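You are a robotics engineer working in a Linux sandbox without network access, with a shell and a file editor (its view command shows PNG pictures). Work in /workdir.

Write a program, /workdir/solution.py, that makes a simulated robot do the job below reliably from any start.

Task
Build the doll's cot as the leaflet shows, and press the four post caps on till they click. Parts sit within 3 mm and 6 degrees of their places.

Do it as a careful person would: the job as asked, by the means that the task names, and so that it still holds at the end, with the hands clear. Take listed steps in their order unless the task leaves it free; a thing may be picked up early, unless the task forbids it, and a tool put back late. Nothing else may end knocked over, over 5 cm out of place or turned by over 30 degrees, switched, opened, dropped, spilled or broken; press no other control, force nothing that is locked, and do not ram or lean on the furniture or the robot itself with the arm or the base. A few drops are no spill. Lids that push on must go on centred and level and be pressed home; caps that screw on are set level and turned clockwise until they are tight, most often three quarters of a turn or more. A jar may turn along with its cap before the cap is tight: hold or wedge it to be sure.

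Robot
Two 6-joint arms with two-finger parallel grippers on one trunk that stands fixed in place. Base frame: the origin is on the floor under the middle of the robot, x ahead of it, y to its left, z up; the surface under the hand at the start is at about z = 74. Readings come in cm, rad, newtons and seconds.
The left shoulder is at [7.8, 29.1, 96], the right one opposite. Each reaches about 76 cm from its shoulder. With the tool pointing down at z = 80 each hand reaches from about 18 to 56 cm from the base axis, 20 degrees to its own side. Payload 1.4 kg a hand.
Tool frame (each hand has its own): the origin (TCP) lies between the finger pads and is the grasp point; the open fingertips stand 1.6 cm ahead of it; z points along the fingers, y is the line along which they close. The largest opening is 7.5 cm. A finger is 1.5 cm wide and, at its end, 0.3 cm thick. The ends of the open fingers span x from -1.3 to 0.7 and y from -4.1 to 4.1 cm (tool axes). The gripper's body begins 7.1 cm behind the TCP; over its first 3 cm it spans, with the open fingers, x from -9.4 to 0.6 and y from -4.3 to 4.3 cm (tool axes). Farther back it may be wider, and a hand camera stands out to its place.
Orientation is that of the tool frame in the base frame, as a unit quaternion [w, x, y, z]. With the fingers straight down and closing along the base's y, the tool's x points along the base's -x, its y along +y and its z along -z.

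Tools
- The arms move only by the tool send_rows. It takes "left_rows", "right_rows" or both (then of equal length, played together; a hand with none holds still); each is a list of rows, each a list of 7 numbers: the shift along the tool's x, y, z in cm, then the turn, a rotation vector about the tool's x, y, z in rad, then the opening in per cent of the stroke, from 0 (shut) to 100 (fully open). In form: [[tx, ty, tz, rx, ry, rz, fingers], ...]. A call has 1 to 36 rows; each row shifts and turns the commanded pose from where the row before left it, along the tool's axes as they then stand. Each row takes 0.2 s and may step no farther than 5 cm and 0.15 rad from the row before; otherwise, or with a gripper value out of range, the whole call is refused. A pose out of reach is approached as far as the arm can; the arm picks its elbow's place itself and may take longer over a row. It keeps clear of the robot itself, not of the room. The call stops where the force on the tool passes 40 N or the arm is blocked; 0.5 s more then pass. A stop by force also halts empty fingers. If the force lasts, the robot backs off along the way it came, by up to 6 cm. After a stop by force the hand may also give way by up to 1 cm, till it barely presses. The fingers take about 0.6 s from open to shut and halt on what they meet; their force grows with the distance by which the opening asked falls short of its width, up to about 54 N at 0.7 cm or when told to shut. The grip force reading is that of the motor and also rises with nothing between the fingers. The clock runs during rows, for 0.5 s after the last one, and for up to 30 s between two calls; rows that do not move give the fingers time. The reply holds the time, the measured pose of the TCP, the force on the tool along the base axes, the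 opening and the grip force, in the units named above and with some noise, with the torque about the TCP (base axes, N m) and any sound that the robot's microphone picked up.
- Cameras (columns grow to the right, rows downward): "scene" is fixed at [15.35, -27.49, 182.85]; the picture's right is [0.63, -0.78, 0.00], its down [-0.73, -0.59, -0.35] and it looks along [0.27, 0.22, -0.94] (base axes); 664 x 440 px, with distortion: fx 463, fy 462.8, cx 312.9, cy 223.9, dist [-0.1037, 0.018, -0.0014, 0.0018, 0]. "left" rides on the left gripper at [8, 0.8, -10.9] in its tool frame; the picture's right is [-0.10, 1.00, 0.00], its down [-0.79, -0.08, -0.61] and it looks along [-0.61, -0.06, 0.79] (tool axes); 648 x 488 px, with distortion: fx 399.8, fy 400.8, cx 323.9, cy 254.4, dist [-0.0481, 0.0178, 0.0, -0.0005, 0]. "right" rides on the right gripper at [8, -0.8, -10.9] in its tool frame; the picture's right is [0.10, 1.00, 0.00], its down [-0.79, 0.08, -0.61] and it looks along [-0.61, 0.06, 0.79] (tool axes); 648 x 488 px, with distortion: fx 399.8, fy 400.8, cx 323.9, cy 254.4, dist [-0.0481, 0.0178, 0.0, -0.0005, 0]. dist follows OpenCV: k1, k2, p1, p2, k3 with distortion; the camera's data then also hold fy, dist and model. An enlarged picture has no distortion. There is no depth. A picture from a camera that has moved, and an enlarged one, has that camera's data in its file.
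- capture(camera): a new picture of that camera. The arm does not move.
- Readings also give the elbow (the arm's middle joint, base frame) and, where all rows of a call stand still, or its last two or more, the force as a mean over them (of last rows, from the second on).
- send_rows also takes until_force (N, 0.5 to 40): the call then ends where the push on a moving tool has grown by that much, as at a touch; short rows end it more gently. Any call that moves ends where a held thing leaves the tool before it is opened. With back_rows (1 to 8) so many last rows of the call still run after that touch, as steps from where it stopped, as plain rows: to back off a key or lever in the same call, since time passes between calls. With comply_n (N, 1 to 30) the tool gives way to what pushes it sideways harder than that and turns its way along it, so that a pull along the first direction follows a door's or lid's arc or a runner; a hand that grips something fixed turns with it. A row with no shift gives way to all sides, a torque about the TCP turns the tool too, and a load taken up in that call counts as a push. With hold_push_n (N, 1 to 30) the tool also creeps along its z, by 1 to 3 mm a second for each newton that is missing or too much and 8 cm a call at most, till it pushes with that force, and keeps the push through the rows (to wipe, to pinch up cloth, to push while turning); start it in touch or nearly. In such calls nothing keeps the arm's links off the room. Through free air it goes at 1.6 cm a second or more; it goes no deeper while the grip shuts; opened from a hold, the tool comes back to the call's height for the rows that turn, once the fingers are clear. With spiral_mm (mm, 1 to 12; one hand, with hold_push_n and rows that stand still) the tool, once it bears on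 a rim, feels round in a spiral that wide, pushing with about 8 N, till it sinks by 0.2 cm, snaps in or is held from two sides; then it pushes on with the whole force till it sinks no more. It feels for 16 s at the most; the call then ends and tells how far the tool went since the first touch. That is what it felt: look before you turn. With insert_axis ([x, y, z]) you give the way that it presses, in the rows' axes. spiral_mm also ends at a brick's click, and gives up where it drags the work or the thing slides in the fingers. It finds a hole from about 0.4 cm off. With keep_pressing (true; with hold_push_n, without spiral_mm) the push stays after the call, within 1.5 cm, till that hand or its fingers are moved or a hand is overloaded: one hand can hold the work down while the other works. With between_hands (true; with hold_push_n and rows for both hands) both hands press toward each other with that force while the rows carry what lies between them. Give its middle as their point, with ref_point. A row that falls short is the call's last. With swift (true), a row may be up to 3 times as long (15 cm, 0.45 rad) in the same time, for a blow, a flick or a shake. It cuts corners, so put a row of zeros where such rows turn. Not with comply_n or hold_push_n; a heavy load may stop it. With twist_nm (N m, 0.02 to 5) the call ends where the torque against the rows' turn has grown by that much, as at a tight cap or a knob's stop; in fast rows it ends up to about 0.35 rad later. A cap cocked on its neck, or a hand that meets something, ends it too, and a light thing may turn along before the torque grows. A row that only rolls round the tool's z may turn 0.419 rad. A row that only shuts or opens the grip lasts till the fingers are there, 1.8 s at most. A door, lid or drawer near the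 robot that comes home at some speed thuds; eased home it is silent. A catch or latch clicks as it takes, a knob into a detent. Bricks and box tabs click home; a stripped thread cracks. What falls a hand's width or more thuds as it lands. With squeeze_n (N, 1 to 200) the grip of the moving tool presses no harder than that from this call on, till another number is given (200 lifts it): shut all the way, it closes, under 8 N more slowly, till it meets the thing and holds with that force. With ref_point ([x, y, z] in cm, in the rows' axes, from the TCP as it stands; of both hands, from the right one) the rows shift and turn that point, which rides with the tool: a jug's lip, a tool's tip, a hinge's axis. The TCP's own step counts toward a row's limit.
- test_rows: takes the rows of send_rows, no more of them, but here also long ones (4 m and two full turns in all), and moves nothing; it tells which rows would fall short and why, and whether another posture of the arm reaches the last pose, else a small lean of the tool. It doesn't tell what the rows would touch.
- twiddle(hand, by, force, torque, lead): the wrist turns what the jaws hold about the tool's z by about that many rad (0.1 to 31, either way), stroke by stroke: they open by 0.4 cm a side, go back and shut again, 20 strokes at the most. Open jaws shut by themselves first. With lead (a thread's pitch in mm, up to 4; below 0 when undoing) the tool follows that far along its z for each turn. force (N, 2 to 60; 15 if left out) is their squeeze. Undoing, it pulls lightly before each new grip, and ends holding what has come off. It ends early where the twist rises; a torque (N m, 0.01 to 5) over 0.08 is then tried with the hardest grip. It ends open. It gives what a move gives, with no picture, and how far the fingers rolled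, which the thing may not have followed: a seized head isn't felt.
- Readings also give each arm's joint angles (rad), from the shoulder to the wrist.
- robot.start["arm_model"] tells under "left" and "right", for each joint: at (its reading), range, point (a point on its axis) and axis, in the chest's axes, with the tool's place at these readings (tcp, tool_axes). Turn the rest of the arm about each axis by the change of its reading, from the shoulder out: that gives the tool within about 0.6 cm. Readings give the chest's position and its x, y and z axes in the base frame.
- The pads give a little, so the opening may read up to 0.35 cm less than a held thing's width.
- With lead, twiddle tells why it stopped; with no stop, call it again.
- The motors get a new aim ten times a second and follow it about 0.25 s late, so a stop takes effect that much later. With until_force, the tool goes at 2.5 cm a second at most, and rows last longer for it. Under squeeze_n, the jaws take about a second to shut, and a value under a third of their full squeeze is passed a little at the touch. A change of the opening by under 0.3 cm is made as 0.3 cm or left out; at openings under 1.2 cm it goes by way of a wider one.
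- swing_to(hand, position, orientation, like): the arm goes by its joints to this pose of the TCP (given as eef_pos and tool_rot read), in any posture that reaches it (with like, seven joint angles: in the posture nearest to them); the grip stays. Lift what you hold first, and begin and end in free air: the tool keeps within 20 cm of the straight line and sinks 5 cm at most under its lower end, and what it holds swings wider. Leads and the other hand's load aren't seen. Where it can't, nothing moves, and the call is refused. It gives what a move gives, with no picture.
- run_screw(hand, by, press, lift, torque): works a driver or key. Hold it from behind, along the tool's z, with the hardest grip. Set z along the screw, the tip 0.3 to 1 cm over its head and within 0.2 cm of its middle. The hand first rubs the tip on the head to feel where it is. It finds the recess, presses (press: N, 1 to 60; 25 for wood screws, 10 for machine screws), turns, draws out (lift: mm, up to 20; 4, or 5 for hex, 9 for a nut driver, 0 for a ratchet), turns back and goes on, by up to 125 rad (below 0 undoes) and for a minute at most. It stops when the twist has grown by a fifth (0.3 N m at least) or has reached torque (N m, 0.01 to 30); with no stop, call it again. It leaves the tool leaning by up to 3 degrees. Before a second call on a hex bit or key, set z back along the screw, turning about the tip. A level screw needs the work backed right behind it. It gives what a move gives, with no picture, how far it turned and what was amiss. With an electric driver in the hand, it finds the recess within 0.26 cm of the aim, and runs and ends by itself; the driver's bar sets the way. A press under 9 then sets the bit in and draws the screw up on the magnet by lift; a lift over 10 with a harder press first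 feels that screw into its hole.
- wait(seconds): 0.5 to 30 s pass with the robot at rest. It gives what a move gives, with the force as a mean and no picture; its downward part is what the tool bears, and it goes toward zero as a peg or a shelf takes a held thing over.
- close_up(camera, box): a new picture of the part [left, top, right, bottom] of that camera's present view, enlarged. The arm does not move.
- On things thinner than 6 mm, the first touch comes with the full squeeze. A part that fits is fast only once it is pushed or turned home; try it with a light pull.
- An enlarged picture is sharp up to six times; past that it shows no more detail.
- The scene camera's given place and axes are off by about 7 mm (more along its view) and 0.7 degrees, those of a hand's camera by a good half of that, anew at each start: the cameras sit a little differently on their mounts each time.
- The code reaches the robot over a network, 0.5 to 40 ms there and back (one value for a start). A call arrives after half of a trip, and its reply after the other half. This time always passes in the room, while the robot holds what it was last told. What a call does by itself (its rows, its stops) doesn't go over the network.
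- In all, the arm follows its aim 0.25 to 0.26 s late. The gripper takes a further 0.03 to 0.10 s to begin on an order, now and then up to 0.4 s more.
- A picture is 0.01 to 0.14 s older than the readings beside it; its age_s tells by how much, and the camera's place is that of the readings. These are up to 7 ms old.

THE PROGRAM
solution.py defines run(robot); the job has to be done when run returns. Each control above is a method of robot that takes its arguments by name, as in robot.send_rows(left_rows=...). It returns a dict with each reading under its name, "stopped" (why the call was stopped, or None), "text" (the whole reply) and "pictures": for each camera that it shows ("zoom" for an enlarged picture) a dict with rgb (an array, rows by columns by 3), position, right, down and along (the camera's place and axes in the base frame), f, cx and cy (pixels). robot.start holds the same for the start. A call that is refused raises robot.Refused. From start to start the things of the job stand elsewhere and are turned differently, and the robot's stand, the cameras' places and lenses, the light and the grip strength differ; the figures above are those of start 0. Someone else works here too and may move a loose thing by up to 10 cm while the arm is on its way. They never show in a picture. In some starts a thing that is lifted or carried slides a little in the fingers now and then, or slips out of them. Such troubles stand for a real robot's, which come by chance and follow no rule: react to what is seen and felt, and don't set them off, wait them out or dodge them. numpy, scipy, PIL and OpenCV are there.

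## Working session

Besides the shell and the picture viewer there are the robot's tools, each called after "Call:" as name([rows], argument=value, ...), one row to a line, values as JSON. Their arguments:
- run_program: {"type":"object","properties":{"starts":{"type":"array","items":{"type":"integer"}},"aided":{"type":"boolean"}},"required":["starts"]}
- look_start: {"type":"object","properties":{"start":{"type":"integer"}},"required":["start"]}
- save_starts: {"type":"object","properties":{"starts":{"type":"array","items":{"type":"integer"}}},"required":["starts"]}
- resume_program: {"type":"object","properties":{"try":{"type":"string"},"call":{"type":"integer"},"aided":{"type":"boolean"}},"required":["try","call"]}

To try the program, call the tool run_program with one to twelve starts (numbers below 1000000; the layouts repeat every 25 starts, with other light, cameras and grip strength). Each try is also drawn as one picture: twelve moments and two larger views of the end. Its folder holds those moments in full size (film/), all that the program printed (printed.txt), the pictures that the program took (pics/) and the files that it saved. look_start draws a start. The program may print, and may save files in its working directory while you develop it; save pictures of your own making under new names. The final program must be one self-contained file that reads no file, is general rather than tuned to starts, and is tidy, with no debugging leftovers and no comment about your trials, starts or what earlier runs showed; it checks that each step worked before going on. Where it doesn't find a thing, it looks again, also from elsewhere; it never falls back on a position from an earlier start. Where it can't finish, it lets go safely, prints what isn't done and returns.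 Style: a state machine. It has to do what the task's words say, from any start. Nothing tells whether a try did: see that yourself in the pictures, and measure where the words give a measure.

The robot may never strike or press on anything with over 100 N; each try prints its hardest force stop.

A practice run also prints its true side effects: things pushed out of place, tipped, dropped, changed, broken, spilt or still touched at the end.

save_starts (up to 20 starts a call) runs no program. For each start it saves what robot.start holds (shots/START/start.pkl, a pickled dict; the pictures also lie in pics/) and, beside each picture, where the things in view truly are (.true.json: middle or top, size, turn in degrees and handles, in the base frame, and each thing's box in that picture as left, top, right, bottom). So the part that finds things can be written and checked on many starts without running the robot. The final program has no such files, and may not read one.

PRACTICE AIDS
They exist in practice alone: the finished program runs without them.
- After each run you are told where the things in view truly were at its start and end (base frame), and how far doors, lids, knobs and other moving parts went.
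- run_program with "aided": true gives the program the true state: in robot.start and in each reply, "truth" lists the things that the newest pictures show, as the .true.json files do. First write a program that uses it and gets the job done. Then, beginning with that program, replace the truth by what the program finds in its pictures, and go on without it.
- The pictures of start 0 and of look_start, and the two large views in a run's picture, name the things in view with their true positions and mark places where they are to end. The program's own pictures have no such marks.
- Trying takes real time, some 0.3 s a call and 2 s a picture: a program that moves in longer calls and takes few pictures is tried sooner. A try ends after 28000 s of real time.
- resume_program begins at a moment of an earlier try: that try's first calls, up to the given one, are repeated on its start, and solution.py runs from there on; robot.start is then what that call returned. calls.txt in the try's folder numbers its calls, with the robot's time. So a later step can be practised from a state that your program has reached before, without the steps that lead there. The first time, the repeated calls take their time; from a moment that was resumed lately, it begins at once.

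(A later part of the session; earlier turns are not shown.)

```bash
cd /workdir && cat src/f_arm.py src/g_sight.py
```

```text
# ---------------------------------------------------------------- moving an arm

STIFFNESS = np.array([6500.0, 7100.0, 7400.0, 1500.0, 1500.0, 1200.0])  # N cm for each rad that a joint trails
FRICTION = np.radians([0.25, 0.6, 0.5, 0.35, 0.4, 0.4])  # how far a moving joint trails, as a first guess
RELUCTANCE = np.array([12.0, 3.0, 3.0, 0.5, 0.5, 0.3])  # small corrections are left to the wrist, which has less play
BLOCKED = 0.06  # a joint that trails by this much more than its friction is held back
NO_FORCE = np.zeros(3), np.zeros(3)


class Trouble(Exception):
    """A step did not work as it should."""


class Link:
    """The robot, its newest readings and the sounds that it has picked up."""

    def __init__(self, robot):
        self.robot, self.readings, self.heard = robot, robot.start, ""

    def call(self, control, **arguments):
        try:
            self.readings = getattr(self.robot, control)(**arguments)
        except self.robot.Refused as refusal:
            raise Trouble(f"{control} was refused: {refusal}") from None
        self.heard += str(self.readings.get("heard") or "")
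        return self.readings


def eased(length):
    """Shares of a way, one for each row, that start and end gently and never step by more than 1 / length."""
    rows = max(math.ceil(length * math.pi / 2), math.ceil(3 * math.sqrt(length)), 1)
    return (1 - np.cos(np.arange(1, rows + 1) * math.pi / rows)) / 2


class Arm:
    """One soft arm. `q` and `aim` are joint angles as read and as commanded; poses are true ones.

    `effort` is a force, and the point of the tool where it acts, that the arm keeps up while it moves.
    """

    def __init__(self, link, calibration, hand):
        self.link, self.calibration, self.hand = link, calibration, hand
        self.aim, self.friction, self.grip, self.effort = self.q, FRICTION.copy(), 100.0, NO_FORCE
        self.failures = []
        self.ways = np.zeros(6)  # how each joint last moved, as long as it is still pulled that way

    def reading(self, name):
        return self.link.readings[f"{self.hand}_{name}"]

    @property
    def q(self):
        w, x, y, z = self.reading("tool_rot")
        return inverse(self.hand, pose(Rotation.from_quat([x, y, z, w]).as_matrix(), self.reading("eef_pos")))

    @property
    def pose(self):
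        return self.pose_at(self.q)

    @property
    def opening(self):
        return self.reading("opening")

    def limbs(self, q=None):
        """The hand and the forearm, now or in a posture, as things to keep clear of."""
        q = self.q if q is None else q
        elbow, wrist = chain(self.hand, q)[0][2:4]
        along = unit(wrist - elbow)
        side = unit(np.cross((0, 0, 1), along))
        return [Thing(HAND, self.pose_at(q)), Thing(FOREARM_TUBE, pose(np.c_[side, np.cross(along, side), along], elbow))]

    def shyness(self, q):
        """Costs for postures near those in which a step went wrong."""
        return sum(5 * np.exp(-((q - posture) ** 2).sum(-1) / 0.08) for posture in self.failures)

    def pose_at(self, q):
        return self.calibration.tool(self.hand, q)

    def solve(self, T):
        return self.calibration.solve(self.hand, T)

    def strain(self, q, force, point):
        """How far the aim has to lie beyond the joints for a point of the tool to exert a force."""
        return jacobian(self.hand, q, apply(forward(self.hand, q), point))[:3].T @ force / STIFFNESS

    @property
    def lead(self):
        return self.aim - self.q - self.strain(self.q, *self.effort)

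    def send(self, aims, still=0):
        """Commands these joint angles in turn, then stands still for some rows."""
        rows, last = [], forward(self.hand, self.aim)
        for T in forward(self.hand, np.clip(np.reshape(aims, (-1, 6)), JOINT_LOW, JOINT_HIGH)):
            step = to_vec(inv(last) @ T)
            count = max(1, math.ceil(max(norm(step[:3]) / 4.5, norm(step[3:]) / 0.14)))
            stops = [between(last, T, i / count) for i in range(count + 1)]
            rows += [[*map(float, to_vec(inv(a) @ b)), self.grip] for a, b in zip(stops, stops[1:])]
            last = T
        rows += [[0.0] * 6 + [self.grip]] * still
        was = self.q
        for first in range(0, len(rows), 36):
            reply = self.link.call("send_rows", **{f"{self.hand}_rows": rows[first:first + 36]})
            if reply["stopped"] or "out of reach" in reply["text"]:
                self.find_aim()
                raise Trouble(f"the {self.hand} arm {reply['stopped'] or 'fell short'}")
        aim, went = inverse(self.hand, last), self.q - was
        self.ways = np.where(abs(aim - self.aim) < 1e-4, self.ways, np.sign(went) * (abs(went) > 6e-4) * (went * (aim - self.q) > 0))
        self.aim = aim

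    def find_aim(self):
        """After a stop the commanded pose is unknown: commands the pose where the tool is."""
        self.aim, self.ways = self.q, np.zeros(6)
        self.link.call("swing_to", hand=self.hand, position=self.reading("eef_pos"), orientation=self.reading("tool_rot"),
                       like=self.reading("joint angles"))

    def follow(self, path, still=0, free=True):
        """Runs through these joint angles; each joint is led by as much as its friction makes it trail."""
        aims, lead, last, run = [], np.clip(self.lead, -self.friction, self.friction), self.q, np.zeros(6)
        for q in path:
            run = np.where((q - last) * run >= 0, run, 0) + q - last
            lead = np.where(abs(run) > 0.001, np.sign(run) * self.friction, lead)
            aims.append(q + lead + self.strain(q, *self.effort))
            last = q
        self.send(aims, still)
        if free and self.effort is NO_FORCE:
            trailed = np.clip(self.lead * np.sign(run), 0, 0.02)
            self.friction += 0.35 * (trailed - self.friction) * (abs(run) > 0.008)

    def swing(self, postures, speed=3.0):
        """Goes by the joints through these postures, at most `speed` cm a row."""
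        path, last = [], self.q
        for q in postures:
            step = to_vec(inv(forward(self.hand, last)) @ forward(self.hand, q))
            length = max(norm(step[:3]), 28 * norm(step[3:]), 28 * abs(q - last).max()) / speed
            path += [last + share * (q - last) for share in eased(length)]
            last = q
        self.follow(path, still=1)

    def glide(self, goal, speed=1.5, still=1, free=True):
        """Takes the tool along a straight line."""
        start = self.pose
        step = to_vec(inv(start) @ goal)
        shares = eased(max(norm(step[:3]), 20 * norm(step[3:])) / speed)
        self.follow(self.solve(np.array([between(start, goal, share) for share in shares])), still, free)

    def miss(self, goal, point, lever):
        """How far a point of the tool is from its place at the goal, and the turn that is left times a lever."""
        now = self.pose
        return np.r_[apply(goal, point) - apply(now, point), lever * rotvec(goal @ inv(now))]

    def creep(self, goal, point, lever):
        """One small step to a pose. A joint that turns back first has its friction to cross."""
        J = jacobian(self.hand, self.q, apply(self.pose, point)) * np.repeat([1, lever], 3)[:, None]
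        step = np.linalg.solve(J.T @ J + np.diag(RELUCTANCE ** 2), J.T @ self.miss(goal, point, lever))
        way = np.sign(step) * (abs(step) * np.linalg.norm(J, axis=0) > 0.02)
        slack = np.maximum(self.friction - self.lead * way, 0) * (way != self.ways)
        self.send([self.aim + abs(way) * step + 0.8 * way * slack], still=1)

    def settle(self, goal, point=(0, 0, 0), lever=6.0, within=0.1, tries=4):
        """Creeps till the tool is at a pose, or till something holds it back."""
        for _ in range(tries):
            if norm(self.miss(goal, point, lever)) < within or (abs(self.lead) - self.friction).max() > BLOCKED:
                break
            self.creep(goal, point, lever)

    def press(self, force, point, rows=3):
        """Adds a force, exerted at a point of the tool, to what the arm does now."""
        extra = self.strain(self.q, force, point)
        self.send([self.aim + extra * (i + 1) / rows for i in range(rows)], still=2)

    def relax(self):
        """Takes the push off what the tool touches, so that it stays put when it comes free."""
        self.effort = NO_FORCE
        self.send([(self.aim + self.q) / 2, self.q], still=1)

    def set_opening(self, opening):
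        self.grip = float(np.clip(100 * opening / FULL_OPENING, 0, 100))
        self.send([], still=2)


# ---------------------------------------------------------------- finding things

# How freely things are fitted: shifts in cm and turns in rad, in the room's axes or, in a hand, the tool's.
ON_TABLE = np.array([1.0, 1.0, 0.25, 0.006, 0.006, 0.1])
IN_PLACE = np.array([0.05, 0.05, 0.4, 0.03, 0.03, 0.01])
ASKEW = np.array([0.3, 0.3, 0.6, 0.1, 0.1, 0.05])
IN_HAND = np.array([0.12, 0.06, 0.12, 0.012, 0.01, 0.012])
SLID = np.array([0.6, 0.06, 0.6, 0.012, 0.12, 0.012])
FRAME_MOVED, FRAME_NUDGED = np.array([3.0, 3.0, 0.2]), np.array([0.1, 0.1, 0.008])
FRAME_FLOOR, FINGER_FLOOR = (0.02, 0.001, 0.0), (0.03, 0.01, 0.002)
HELD_FLOOR, WATCHED_FLOOR = (0.02, 0.003, 0.0), (0.03, 0.004, 0.1)


def nudged(T, x):
    """The pose shifted along, and turned about, the room's axes."""
    return shift(*(T[:3, 3] + x[:3])) @ turn(*x[3:]) @ pose(T[:3, :3])


class View:
    """A picture from a hand's camera, with the readings of that moment."""

    def __init__(self, calibration, hand, q, opening, picture):
        self.calibration, self.hand, self.q, self.opening, self.picture = calibration, hand, q, opening, picture

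    @property
    def camera(self):
        return self.calibration.camera(self.hand, self.q)

    def fingers(self):
        return hand_scene(self.calibration.mount(self.hand), self.opening)

    def scene(self, things):
        back = inv(self.camera)
        return [(thing.kind.body, back @ thing.pose) for thing in things] + self.fingers()

    def ground(self, rays, height):
        """Where rays of the camera meet a level plane, and how far off that is."""
        camera = self.camera
        rays = rays @ camera[:3, :3].T
        distance = (height - camera[2, 3]) / np.minimum(rays[..., 2], -0.05)
        return camera[:3, 3] + rays * distance[..., None], distance


class Sight:
    """The kit's things and where the pictures show them. A thing whose root has no place is not found yet."""

    def __init__(self, link, calibration):
        self.link, self.calibration, self.greys = link, calibration, {hand: [] for hand in SIDE}
        self.frame, self.leaflet, stand, rack = Thing(FRAME), Thing(LEAFLET), Thing(STAND), Thing(RACK)
        self.kit = [self.frame, self.leaflet, *(Thing(kind) for kind in [RAIL] * 2 + [SLAT] * 3 + [CAP] * 4), stand, rack]
        self.kit += [Thing(SPINDLE, place, stand) for place in STAND_PLACES]
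        self.kit += [Thing(kind, place, rack) for kind, place in RACK_PLACES.items()]

    def known(self, but=()):
        return [thing for thing in self.kit if thing.root.place is not None and thing not in but]

    def missing(self):
        return [thing for thing in self.kit if thing.place is None]

    def group(self, root):
        return [root] + [thing for thing in self.kit if thing.parent is root]

    def look(self, arm):
        greys = self.greys[arm.hand]
        picture = Picture(self.link.robot.capture(camera=arm.hand)["pictures"][arm.hand])
        if len(greys) < 7:
            greys.append(picture.grey)
        picture.grey = np.median(greys, axis=0)
        return View(self.calibration, arm.hand, arm.q, arm.opening, picture)

    # ---- the camera's seat on the hand

    def learn_mount(self, views):
        """Finds the open fingers in the mean of some views, where all else is blurred."""
        hand, calibration, picture = views[0].hand, self.calibration, copy.copy(views[0].picture)
        picture.rgb, picture.masks = np.mean([view.picture.rgb for view in views], axis=0), {}
        for view in views:
            view.picture.grey = picture.grey = views[-1].picture.grey
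        tool = inv(calibration.mount(hand))

        def scene_at(T):
            return hand_scene(inv(T), views[0].opening)

        scene = scene_at(tool)
        outlines = [Outline(picture, scene, i) for i in range(2)]
        points = np.vstack([apply(scene[o.index][1], o.points) for o in outlines])[::2]
        across = np.vstack([o.across for o in outlines])[::2].astype(np.float32)
        shifts = np.array(list(itertools.product(*[np.arange(-0.8, 0.81, 0.06)] * 2, np.arange(-1.05, 1.1, 0.15))))
        pixels, dark = picture.project(points + shifts[:, None]).astype(np.float32), picture.mask(METAL, 1)
        inner, outer = (cv2.remap(dark, pixels + d * across, None, cv2.INTER_LINEAR) for d in (-2, 2))
        first = shift(*shifts[np.tanh(2 * (inner - outer)).mean(1).argmax()]) @ tool
        fit = calibration.fit(picture, lambda x: inv(calibration.mount(hand, x)), scene_at, FINGER_FLOOR, (5, 3, 2), first, 2)
        if not fit.good(100, 0.4, 0.1):
            raise Trouble(f"the {hand} camera does not show its fingers")
        calibration.learn(fit)

    # ---- the frame

    def fit_frame(self, view, first):
        calibration, others = self.calibration, self.known(but=[self.frame])
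        rails = [thing for thing in others if thing.kind is RAIL and thing.parent is self.frame]
        others = rails + [thing for thing in others if thing not in rails]
        held = view.scene([thing for thing in others if isinstance(thing.parent, Arm)])
        around = [(thing.kind.body, inv(self.frame.pose) @ thing.pose) for thing in others if not isinstance(thing.parent, Arm)]
        return calibration.fit(view.picture, lambda x: inv(calibration.camera(view.hand, view.q, x)) @ calibration.frame(x),
                               lambda T: [(FRAME.body, T)] + [(body, T @ place) for body, place in around] + held,
                               FRAME_FLOOR, (10, 6, 3, 2), first, 1 + len(rails))

    def frame_guesses(self, view, wide):
        """Poses of the frame before the camera, the likeliest first, and whether the frame would have moved."""
        if self.frame.place is not None:
            yield None, False
            scene = view.scene([self.frame] + self.known(but=[self.frame]))
            first = slide(view.picture, scene, rolls=np.linspace(-0.08, 0.08, 5))[0] @ scene[0][1]
            yield first, False
            yield first, True
        if wide:
            for T in self.guesses(view, self.frame):
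                scene = [(FRAME.body, inv(view.camera) @ T)] + view.fingers()
                yield slide(view.picture, scene, 20, np.linspace(-0.1, 0.1, 7))[0] @ scene[0][1], True

    def sight_frame(self, view, wide=False):
        """Finds the frame in a view and learns from it. Returns the fit, or None."""
        calibration, was = self.calibration, self.frame.place
        calibration.renew_play(view.hand, view.q)
        before = calibration.x.copy(), calibration.P.copy()
        for first, anew in self.frame_guesses(view, wide):
            if anew:
                T = view.camera @ first
                if was is not None and abs(wrap(yaw_of(T) - yaw_of(was))) > math.pi / 2:
                    first, T = first @ turn(z=math.pi), T @ turn(z=math.pi)
                calibration.put_frame(T, FRAME_MOVED)
                self.frame.place = calibration.frame()
            fit = self.fit_frame(view, first)
            if fit.good(200 if anew else 50, 0.55 if anew else 0.5 + 10 / (fit.count + 1)) and norm(fit.x) < 6:
                calibration.learn(fit)
                self.frame.place = calibration.frame()
                return fit
            (calibration.x, calibration.P), self.frame.place = (v.copy() for v in before), was
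        return None

    # ---- loose things

    def seeds(self, view, root):
        """Places on the table where a view shows the thing's colour and nothing known accounts for it."""
        kind, picture = root.kind, view.picture
        if kind is LEAFLET:
            return [self.frame.pose[:2, 3] + [behind, 0] for behind in (16, 26, 36)], 10.0
        free = ~picture.cover(view.scene(self.known(but=self.group(root))), 4)
        v, u = np.nonzero((picture.mask(kind.material, 4)[:free.shape[0], :free.shape[1]] > 0.6) & free)
        level = TABLE + min(kind.height / 2, 5)
        points, distance = view.ground(picture.rays(4 * np.c_[u, v] + 1.5), level)
        area = (4 / picture.f[0]) ** 2 * distance ** 3 / (view.camera[2, 3] - level)
        cell, seeds = max(3.0, 0.6 * kind.half.max()), []
        cells = np.floor(points[:, :2] / cell)
        for one in np.unique(cells[(distance < 85) & (points[:, 0] > 8)], axis=0):
            inside = (cells == one).all(1)
            if area[inside].sum() > min(0.5 * kind.half.prod(), 0.12 * cell ** 2):
                seeds.append((area[inside].sum(), points[inside, :2].mean(0)))
        return [seed for _, seed in sorted(seeds, key=lambda s: -s[0])[:24]], cell

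    def guesses(self, view, root):
        """Poses at which the thing's outline lies on its colours, best first."""
        members = [(thing.kind.body, np.eye(4) if thing is root else thing.place) for thing in self.group(root)]
        members, back, fingers = members[:1] if root is self.frame else members, inv(view.camera), view.fingers()
        kind, middle = root.kind, np.array([0, 0, min(root.kind.height / 2, 5)])
        period = 2 * math.pi if kind is RACK else kind.symmetry
        yaws = np.linspace(-0.3, 0.3, 9) if kind is LEAFLET else np.arange(0, period + 0.01, min(1.7 / kind.half.max(), 0.3))

        def slid(T, reach):
            was = apply(back @ T, middle)
            M, score = slide(view.picture, [(body, back @ T @ place) for body, place in members] + fingers,
                             view.picture.f[0] * reach / norm(was), shrink=4, tracked=len(members))
            return score, flat(*view.ground(unit(apply(M, was)), TABLE + middle[2])[0][:2], TABLE, yaw_of(T))

        seeds, reach = self.seeds(view, root)
        found = []
        for seed in seeds:
            T = max((slid(flat(*seed, TABLE, yaw), reach) for yaw in yaws), key=lambda guess: guess[0])[1]
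            found.append(max((slid(T @ turn(z=d), 2.0) for d in (-0.08, -0.04, 0, 0.04, 0.08)), key=lambda guess: guess[0]))
        return [T for score, T in sorted(found, key=lambda guess: -guess[0])[:4] if score > 0.2]

    def fit_loose(self, view, root, reaches=(10, 6, 3, 2)):
        """Fits a thing on the table, with all that stands in it."""
        group, back, start = self.group(root), inv(view.camera), root.pose
        members = [(thing.kind.body, inv(start) @ thing.pose) for thing in group]
        start, rest = flat(*start[:2, 3], TABLE, yaw_of(start)), view.scene(self.known(but=group))

        def scene_of(x):
            T = back @ nudged(start, x)
            return [(body, T @ place) for body, place in members] + rest

        fit = Fit(view.picture, scene_of, ON_TABLE, reaches, len(members))
        fit.pose = nudged(start, fit.x)
        return fit

    def agreement(self, views, root):
        """The share of the thing's outline that all the views confirm."""
        group = self.group(root)
        scenes = [(view.picture, view.scene(group + self.known(but=group))) for view in views]
        outlines = [Outline(picture, scene, i, most=100).search(3) for picture, scene in scenes for i in range(len(group))]
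        return joined(outlines, "coloured").sum() / ((~joined(outlines, "faint")).sum() + 10)

    def overlaps(self, root):
        waist = skin_balls(root.kind, np.eye(4)) * [1, 1, 0, 0] + [0, 0, min(root.kind.height / 2, 1.2), 0]
        return root.kind is not LEAFLET and clearance(root.pose, waist, self.known(but=self.group(root)))[0] < -0.35

    def find(self, root, views):
        """Searches the views for a thing that has no place."""
        for view in views:
            for T in self.guesses(view, root):
                root.place = T
                fit = self.fit_loose(view, root)
                root.place = fit.pose
                if fit.good(30, 0.35 if root.kind is LEAFLET else 0.6) and not self.overlaps(root) and self.agreement(views, root) > 0.45:
                    return fit
            root.place = None
        return None

    def sight_loose(self, view, root, wide=True):
        """Finds a thing on the table anew, where it was or, if `wide`, elsewhere in the view."""
        was, group = root.place, self.group(root)
        scene = view.scene(group + self.known(but=group))
        for reach in (0, 50)[:1 + wide]:
            if reach:
                middle = apply(slide(view.picture, scene, reach, tracked=len(group))[0] @ scene[0][1], (0, 0, root.kind.height / 2))
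                root.place = flat(*view.ground(unit(middle), TABLE + root.kind.height / 2)[0][:2], TABLE, yaw_of(was))
            fit = self.fit_loose(view, root, (16, 10, 6, 3, 2))
            if fit.good(30, 0.6, 0.3):
                root.place = fit.pose
                return fit
        root.place = None
        return wide and self.find(root, [view])

    def nearest_first(self, views, point):
        """The views that have a point well inside their picture."""
        seen = [(apply(inv(view.camera), point), view) for view in views]
        return [view for at, view in sorted(seen, key=lambda s: norm(s[0])) if at[2] > 5 and view.picture.inside(view.picture.project(at), 25)]

    def take_stock(self, views):
        """Finds what has no place yet, and places the rest anew. Tells whether the frame is among them."""
        if self.frame.place is None:
            views = sorted(views, key=lambda view: -view.picture.mask(WOOD, 4).sum())
            first = next((view for view in views if self.sight_frame(view, wide=True)), None)
            if first is None:
                return False
            for view in sorted(views, key=lambda view: view.hand != first.hand):
                if view is not first:
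                    self.sight_frame(view)
        for root in self.kit[1:]:
            if root.parent is None and (root.place is not None or self.find(root, views)):
                for view in self.nearest_first(views, apply(root.pose, (0, 0, root.kind.height / 2)))[:4]:
                    fit = self.fit_loose(view, root)
                    if fit.good(30, 0.6, 0.4):
                        root.place = fit.pose
                        break
        return True

    # ---- parts in a hand or in the frame

    def fit_placed(self, view, part, askew=False):
        """Fits a part in the frame: about where it should be, or `askew` from several heights."""
        back, rest, fits = inv(view.camera), view.scene(self.known(but=[part])), []
        for height in (0, 0.6, 1.2, 2.4) if askew else (0,):
            start = raised(part.pose, height)
            fits.append(Fit(view.picture, lambda x: [(part.kind.body, back @ nudged(start, x))] + rest,
                            *((ASKEW, (16, 10, 6, 3, 2)) if askew else (IN_PLACE, (8, 4, 2)))))
            fits[-1].pose = nudged(start, fits[-1].x)
        return max(fits, key=lambda fit: fit.hits)

    def sight_held(self, view, part):
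        """Finds how a part lies between the fingers of either hand, also after it has slid. Returns the fit, or None."""
        calibration, arm, rest = self.calibration, part.parent, view.scene(self.known(but=[part]))
        calibration.renew_play(arm.hand, arm.q)
        before, floor = calibration.P, HELD_FLOOR if view.hand == arm.hand else WATCHED_FLOOR

        def seen_at(x):
            return inv(calibration.camera(view.hand, view.q, x)) @ calibration.tool(arm.hand, arm.q, x) @ calibration.held(x)

        def fitted(spread, reaches):
            calibration.P = before.copy()
            calibration.doubt(calibration.HELD, spread)
            return calibration.fit(view.picture, seen_at, lambda T: [(part.kind.body, T)] + rest, floor, reaches), calibration.P

        fit, doubted = fitted(IN_HAND / 5, (8, 4, 2))
        if not fit.good(25, 0.75, 0.4) or norm(fit.x) > 3:
            for reaches in ((12, 6, 3, 2), (30, 18, 10, 6, 3, 2)):
                slid = fitted(SLID, reaches)
                if slid[0].hits > 1.18 * fit.hits + 3 * (norm(slid[0].x) - norm(fit.x)):
                    fit, doubted = slid
        shaded = part.kind is SPINDLE and fit.count >= 25 and fit.share > 0.75  # in the hand's shadow it does not look white
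        if not (shaded or fit.good(25, 0.5, 0.0)):
            calibration.P = before
            return None
        calibration.P = doubted
        calibration.learn(fit)
        part.place = calibration.held()
        return fit
```

```bash
cd /workdir && cat src/h_route.py src/i_plan.py
```

```text
# ---------------------------------------------------------------- ways through the room

LEAST_ROOM = 0.35  # how near a planned pose may come to the arm's limits


def azimuth(hand, point):
    return math.atan2(point[1] - shoulder(hand)[1], point[0] - shoulder(hand)[0])


def fan_pose(hand, heading, radius=24.0, height=100.0, pitch=0.0):
    """A pose high over the near part of the table, facing away from the shoulder."""
    return tool_pose((*shoulder(hand)[:2] + radius * np.array([math.cos(heading), math.sin(heading)]), height), heading, pitch)


def rest_pose(hand):
    return fan_pose(hand, -0.45 * SIDE[hand])


def gaps(poses, balls, things, enough=4.0):
    return np.minimum(clearance(poses, balls, things, enough), height_over_table(poses, balls))


def viewpoints(arm, target, distances, sightlines):
    """Poses in reach from which the hand's camera looks down at a point, along one of some lines past its fingers."""
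    poses = []
    for swerve, pitch in itertools.product(np.linspace(-1.5, 1.5, 11), np.arange(-0.6, 0.9, 0.2)):
        T = tool_pose((0, 0, 0), azimuth(arm.hand, target) + swerve, pitch)
        poses += [moved(T, target - apply(T @ MOUNT[arm.hand], distance * unit(line))) for distance in distances for line in sightlines]
    poses = np.array(poses)
    return poses[room(arm.solve(poses)) > 1.5]


def in_view(hand, T, point):
    """Whether the camera has a point in its picture, on the near side of the fingers, with the tool at this pose."""
    x, y, z = apply(inv(T @ MOUNT[hand]), point)
    return abs(x) < 0.6 * z and -0.5 * z < y < 0.1 * z


def escapes(hand, T):
    """Poses above and behind a pose, where a way may begin or end."""
    inward, back = -unit((T[:3, 3] - shoulder(hand)) * [1, 1, 0]), unit(T[:3, 0] * [1, 1, 0] - T[:3, 2] * [1, 1, 0])
    poses = []
    for height, way in itertools.product((0, 2.5, 5, 9, 14, 19), (0 * back, 4 * inward, 10 * inward, 18 * inward, 5 * back, 12 * back)):
        away = moved(T, way + [0, 0, height])
        poses += [away, nudged(away, np.r_[0, 0, 0, 0.35 * np.cross((0, 0, 1), inward)])]
    return poses[2:]


def route(arm, goal, balls, things):
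    """Postures on the way to a pose, the goal's too, such that moves by the joints keep the balls clear of the things; or None."""
    hand = arm.hand
    fan = [fan_pose(hand, SIDE[hand] * heading, *rest) for heading in (-0.5, -0.1, 0.3, 0.7, 1.0)
           for rest in ((22, 101, 0.0), (30, 107, 0.45))]
    poses = np.array([arm.pose, goal, *escapes(hand, arm.pose), *escapes(hand, goal), *fan])
    q, free = arm.solve(poses), gaps(poses, balls, things)
    marks = (np.array([(0, 0, 0, 1), (-9, 0, -9, 1), (9, 0, -11, 1), (0, 12, 0, 1)]) @ poses.transpose(0, 2, 1))[..., :3]
    apart = np.linalg.norm(marks[:, None] - marks, axis=-1).max(-1)

    @functools.cache
    def passable(a, b, margin):
        """The margin is waived near the ends, as far as they are close to something themselves."""
        stops = arm.pose_at(np.linspace(q[a], q[b], 2 + int(apart[a, b] / min(margin, 1.5))))
        funnels = [free[end] - 0.2 + 0.15 * np.linalg.norm(stops[:, :3, 3] - poses[end, :3, 3], axis=1) for end in (0, 1)]
        return (gaps(stops, balls, things, margin) >= np.minimum(np.minimum(*funnels), margin)).all()

    for margin in (2.5, 1.3, 0.6):
        usable = (room(q) > LEAST_ROOM) & (free >= np.minimum(margin, free[:2].min() - 0.1))
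        usable[:2] = True
        cost = (apart + 4.0) * np.outer(usable, usable)
        for _ in range(250):
            before, path = csgraph.dijkstra(cost, indices=0, return_predecessors=True)[1], [1]
            if before[1] < 0:
                break
            while path[0]:
                path.insert(0, before[path[0]])
            blocked = next((leg for leg in zip(path, path[1:]) if not passable(*leg, margin)), None)
            if blocked is None:
                return q[path[1:]]
            cost[blocked] = 0
            cost[:, blocked] += 2.0 * (cost[:, blocked] > 0)
    return None


# ---------------------------------------------------------------- grasps and places

LEAST_GAP = 0.12  # between a hand and what it passes on its way straight up or down
HALF_TURNS, ALL_ROUND = (0.0, math.pi), np.arange(16) * math.pi / 8
ACROSS = math.pi / 2


class Slot:
    """A part's place in the frame. On its way down the part enters a guide at each of the heights `entries`."""

    def __init__(self, kinds, x, y, z, *entries):
        self.kinds, self.place, self.entries = kinds, shift(x, y, z), entries
        self.heights = np.linspace(0, entries[0] + 1.5, 2 + int(entries[0] / 2))


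BOARDS = (HEADBOARD, FOOTBOARD)
STEPS = [[Slot((SLAT,), x, 0, 3.8, 1.2, 0.75) for x in (-6.8, 0, 6.8)],
         [Slot(BOARDS, s * POST_X, 0, RAIL_TOP, PIN_TOP - RAIL_TOP, POST_TOP - RAIL_TOP) for s in BOTH],
         [Slot((SPINDLE,), x, s * POST_Y, RAIL_TOP - TENON, TENON) for s in BOTH for x in HOLES_X],
         [Slot((RAIL,), 0, s * POST_Y, POST_TOP, PIN_TOP - POST_TOP) for s in BOTH],
         [Slot((CAP,), sx * POST_X, sy * POST_Y, 14.9, PIN_TOP - 14.9) for sx in BOTH for sy in BOTH]]
SLOTS = [slot for step in STEPS for slot in step]


def built(site, step, but=None, slack=0.0):
    """The cot at a site as it is when a step is done."""
    slots = SLOTS[:SLOTS.index(step[-1]) + 1]
    return [Thing(FRAME, site, slack=slack)] + [Thing(slot.kinds[0], site @ slot.place, slack=slack) for slot in slots if slot is not but]


class Grasps:
    """The ways to hold a kind of thing: poses[shape, turn] is the tool's pose in the thing's axes.

    A shape is (place, heading, pitch, width, cost); the turns are those that leave the thing as it was.
    """

    def __init__(self, shapes, turns, lift, spare):
        self.poses = np.array([[turn(z=t) @ tool_pose(*shape[:3]) for t in turns] for shape in shapes])
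        self.pitches, self.widths, self.costs = np.array([shape[2:] for shape in shapes]).T
        self.heights, self.spare = np.linspace(0, lift, 3), spare


def tip_drop(pitch):
    """How far the fingertips reach below the TCP."""
    return max(z * math.cos(pitch) + max(front * math.sin(pitch), back * math.sin(pitch)) for z, front, back, _, _ in FINGER_SECTIONS[:2])


def board_grasps(kind):
    profile = kind.body.corners[kind.body.corners[:, 2] > 1]
    tops = {y: profile[abs(profile[:, 1] - y).argmin(), 2] for y in (0, -1.9, -3.8, -4.8, 1.9)}
    return Grasps([((0, y, top - 0.75), ACROSS, p, 0.6, 0.08 * abs(y) + max(y, 0) + 0.5 * abs(p - 0.3) + 5 * max(p - 0.9, 0))
                   for y, top in tops.items() for p in np.arange(0, 1.26, 0.05)], HALF_TURNS, 4.0, 0.9)


def lifted(poses, height):
    """Poses straight above; but a tool that leans backwards, as to reach under the robot's edge, withdraws along its fingers."""
    return moved(poses, height * np.where(poses[..., 2, :1] > 0.25, poses[..., :3, 2] / np.minimum(poses[..., 2, 2:3], -0.5), (0, 0, 1)))


PITCHES = np.arange(0, 0.8, 0.15)
GRASPS = {
    SLAT: Grasps([((0, -y, 0.15 + tip_drop(p)), ACROSS, p, 3.6, cost + p) for y, cost in ((0, 0), (1.5, 0.15), (3, 0.3), (4.4, 1.5))
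                  for p in (*PITCHES, 0.5, 0.55, 0.84)], HALF_TURNS, 4.0, 0.8),
    RAIL: Grasps([((-x, 0, 0.2 + tip_drop(p)), 0, p, 2.2, 0.15 * x + p + 6 * (x > 5)) for x in (0, 2.3, 4.6, 9.4, 11.5) for p in PITCHES],
                 HALF_TURNS, 4.0, 0.8),
    HEADBOARD: board_grasps(HEADBOARD),
    FOOTBOARD: board_grasps(FOOTBOARD),
    SPINDLE: Grasps([((0, 0, 9.0 - 1.5 * p), 0, p, 1.24, 1.5 * p) for p in np.arange(0, 0.95, 0.15)], ALL_ROUND, 3.5, 0.8),
    CAP: Grasps([((-0.8 * math.sin(p), 0, 0.3 + tip_drop(p)), 0, p, 2.3, 1.5 * abs(p) + (p < 0)) for p in (-0.75, -0.6, -0.3, *PITCHES, 0.68)],
                np.arange(24) * math.pi / 12, 4.0, 0.9),
    FRAME: Grasps([((x, s * 5.9, 2.65 + tip_drop(p)), 0, p, 3.2, 0.3 * x) for s in BOTH
                   for x, p in ((0.4, 0.0), (1.4, 0.1), (3.6, 0.3), (5.2, 0.45), (6.2, 0.55), (6.8, 0.65))], HALF_TURNS, 6.0, 0.9)}
RELEASE = 0.45  # how far each finger backs off to let go
PASSING_COST, RELAY_COST, AWKWARD, HOPELESS = 8.0, 8.0, 11.0, 100.0
FINGERTIPS = np.array([(x, y, 1.6) for x in FINGER_SECTIONS[0, 1:3] for y in (-0.22, 0.22)])


class Dip:
    """How a part goes in between two guides: cocked, with one corner first and that one set `inset` clear of its guide's end.

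    Then that corner is drawn home and the other one swayed down: `sway` has the first corner's depth and shift,
    and the part's roll and yaw about it. The corner nearer to the arm leads, or for a grasp in the middle the `far` one.
    """

    def __init__(self, half, inset, sway, far=False):
        self.half, self.inset, self.roll, self.far = half, inset, sway[0][2], far
        self.sway = np.vstack([np.linspace(a, b, 4, endpoint=False) for a, b in zip(sway, sway[1:])])

    def corners(self, grasp):
        """The two corners, the leading one first."""
        return np.array([(0, s * self.half, 0) for s in BOTH]) * (1 if (grasp[1, 0] < 0) != (self.far and abs(grasp[1, 3]) < 0.8) else -1)

    def cocked(self, grasp, x, y, roll, yaw=0.0):
        first = self.corners(grasp)[0]
        inward = -np.sign(first[1])
        return shift(*first + (x, inward * y, 0)) @ turn(x=inward * roll) @ turn(z=yaw) @ shift(*-first)


DIPS = dict.fromkeys(BOARDS, Dip(5.75, 0.1, [(-0.5, -0.3, 0.05, 0), (-0.6, -0.3, 0.045, 0.03), (-0.65, -0.3, 0.04, 0),
                                             (-0.7, -0.3, 0.035, -0.03), (-0.8, -0.2, 0.03, 0), (-0.9, -0.1, 0.015, 0)]))
DIPS[SLAT] = Dip(5.2, 0.3, [(-0.55, 0.0, 0.12, 0), (-0.65, -0.35, 0.11, 0), (-0.7, -0.35, 0.06, 0), (-0.75, -0.25, 0.045, 0.03),
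                            (-0.75, -0.2, 0.03, -0.03), (-0.8, -0.1, 0.0, 0)], far=True)
COCKED = {kind: np.array([[way.cocked(grasp, 0, 0, way.roll) for grasp in turns] for turns in GRASPS[kind].poses]) for kind, way in DIPS.items()}


class Hooks:
    """Poses of the shut hand with its fingertips just behind an edge of a flat part; the `spots` there and the edges' `normals`."""

    def __init__(self, kind, count):
        (x, y), poses, spots, normals = kind.half, [], [], []
        shares = np.linspace(-1, 1, count) * (1 - 1.9 / max(x, y))
        edges = [(0, x, y * share) for share in (shares if y > x else [0])] + [(ACROSS, y, x * share) for share in (shares if x > y else [0])]
        for (facing, out, along), half_turn in itertools.product(edges, HALF_TURNS):
            edge = turn(z=facing + half_turn) @ shift(out, along, kind.height)
            for swerve, lean, roll in itertools.product(np.linspace(-1.2, 1.2, 9), (0.3, 0.55, 0.75, 0.9, 1.0), np.arange(-2, 3) * math.pi / 4):
                T = tool_pose((0, 0, 0), swerve, lean) @ turn(z=roll)
                tips, run = apply(T, FINGERTIPS), 0.5 / math.tan(1.38 - lean)
                tip = np.array([0.45 + run * math.cos(swerve), run * math.sin(swerve), -0.5])
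                poses.append(edge @ moved(T, tip - [tips[:, 0].min(), tips[:, 1].mean(), tips[:, 2].min()]))
                spots.append(edge[:3, 3])
                normals.append(edge[:3, 0])
        self.poses, self.spots, self.normals = np.array(poses)[:, None], np.array(spots), np.array(normals)


HOOKS = {SLAT: Hooks(SLAT, 3), RAIL: Hooks(RAIL, 7)}


def pinch_costs(room_left, least, scale):
    """Costs that rise steeply as the room for errors runs out."""
    share = scale / np.maximum(room_left, least)
    return np.where(room_left > least, share + share ** 2, np.inf)


def reach_costs(arm, poses, heights):
    """How awkward each pose and the way straight up from it is for an arm; infinite where it is out of reach."""
    q = arm.solve(np.array([lifted(poses, height) for height in (heights[0], heights[-1])]))
    return pinch_costs(room(q).min(0), LEAST_ROOM, 1.7) + 0.1 * q[0, ..., 5] ** 2 + arm.shyness(q[0])


def gap_costs(hand, poses, heights, openings, things, wanted=True):
    """How tight the room for the hand is at poses[shape, turn] and on the way up; infinite where it would touch."""
    gap, wanted = np.zeros(poses.shape[:2]), np.broadcast_to(wanted, poses.shape[:2])
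    for opening in np.unique(openings):
        some, balls = wanted & (openings == opening)[:, None], hand_balls(hand, opening)
        if some.any():
            stack = [lifted(poses[some], height) for height in heights]
            least = np.minimum(clearance(stack, balls, things, 2.0), clearance(stack, guarded(balls), BODY, 2.0))
            gap[some] = least.reshape(len(heights), -1).min(0) * (height_over_table(poses[some], balls) > 0)
    return pinch_costs(gap, LEAST_GAP, 0.55)


def grasp_costs(arm, kind, place, things, heights=None):
    """The cost of each grasp of a thing at this place: to take it, or with `heights` to put it there."""
    grasps = GRASPS[kind]
    openings = grasps.widths + 2 * (grasps.spare if heights is None else RELEASE)
    poses, heights = raised(place, max(TABLE - place[..., 2, 3].min(), 0)) @ grasps.poses, grasps.heights if heights is None else heights
    costs = reach_costs(arm, poses, heights)
    return costs + gap_costs(arm.hand, poses, heights, openings, things, np.isfinite(costs))


@functools.cache
def fitting_costs(hand, kind, slot):
    """How tight each grasp is at a slot when the rest of its step is in place."""
    site, grasps, step = shift(50, 0, TABLE), GRASPS[kind], next(step for step in STEPS if slot in step)
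    return gap_costs(hand, site @ slot.place @ grasps.poses, slot.heights, grasps.widths + 2 * RELEASE, built(site, step, slot))


@functools.cache
def passing_costs(kind):
    """The cost of passing a board from each shape of grasp to each other one: the backs of the hands have to lean apart."""
    grasps = GRASPS[kind]
    back = np.array([(np.interp(-z, -FINGER_SECTIONS[:, 0], FINGER_SECTIONS[:, 2]), 0, z, 1) for z in np.linspace(1.6, -12, 28)])
    backs = (back @ grasps.poses.swapaxes(-1, -2))[..., 1:3]
    gap = np.array([np.linalg.norm(own[:, None, None] - backs[:, 1], axis=-1).min((0, 2)) for own in backs[:, 0]])
    leans, apart = np.add.outer(grasps.pitches, grasps.pitches), -np.add.outer(grasps.poses[:, 0, 1, 3], grasps.poses[:, 0, 1, 3])
    return np.where((apart > np.maximum(3.7, 17 * (1.62 - leans))) & (gap > 1.8), PASSING_COST, np.inf)


def only(costs, shape, turn):
    """Costs that allow just one grasp."""
    costs = np.full_like(costs, np.inf)
    costs[shape, turn] = 0
    return costs


def differs(A, B, distance, angle):
    change = to_vec(inv(A) @ B)
    return norm(change[:3]) > distance or norm(change[3:]) > angle


def flat_places(xs, ys, height, yaws):
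    return np.array([flat(x, y, height, yaw) for x, y, yaw in itertools.product(xs, ys, yaws)])


class Errand:
    """The best way for an arm to take a thing and put it somewhere, from the costs of the grasps at both ends.

    `target` is where the thing ends: in the frame's axes if it goes into a slot, else in the room's.
    There the other arm takes it over if the errand has a `sequel`.
    """

    def __init__(self, arm, thing, taking, putting, target, slot=None):
        grasps = GRASPS[thing.kind]
        costs = grasps.costs + taking.min(1) + putting.min(1)
        shape = costs.argmin()
        self.arm, self.thing, self.slot, self.cost, self.sequel = arm, thing, slot, costs[shape], None
        self.grasp = grasps.poses[shape, taking[shape].argmin()]
        self.target = target @ grasps.poses[shape, putting[shape].argmin()] @ inv(self.grasp)
        self.width, self.spare, self.lift = grasps.widths[shape], grasps.spare, grasps.heights[-1]


class Drag:
    """A plan to hook a flat part with the fingertips and draw it along the table to `target`."""

    width, spare, lift, slot, sequel = 0.0, 0.0, 4.0, None, None

    def __init__(self, arm, thing, grasp, target, cost):
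        self.arm, self.thing, self.grasp, self.target, self.cost = arm, thing, grasp, target, cost


def cheapest(errands):
    return min((errand for errand in errands if errand and np.isfinite(errand.cost)), key=lambda errand: errand.cost, default=None)
```

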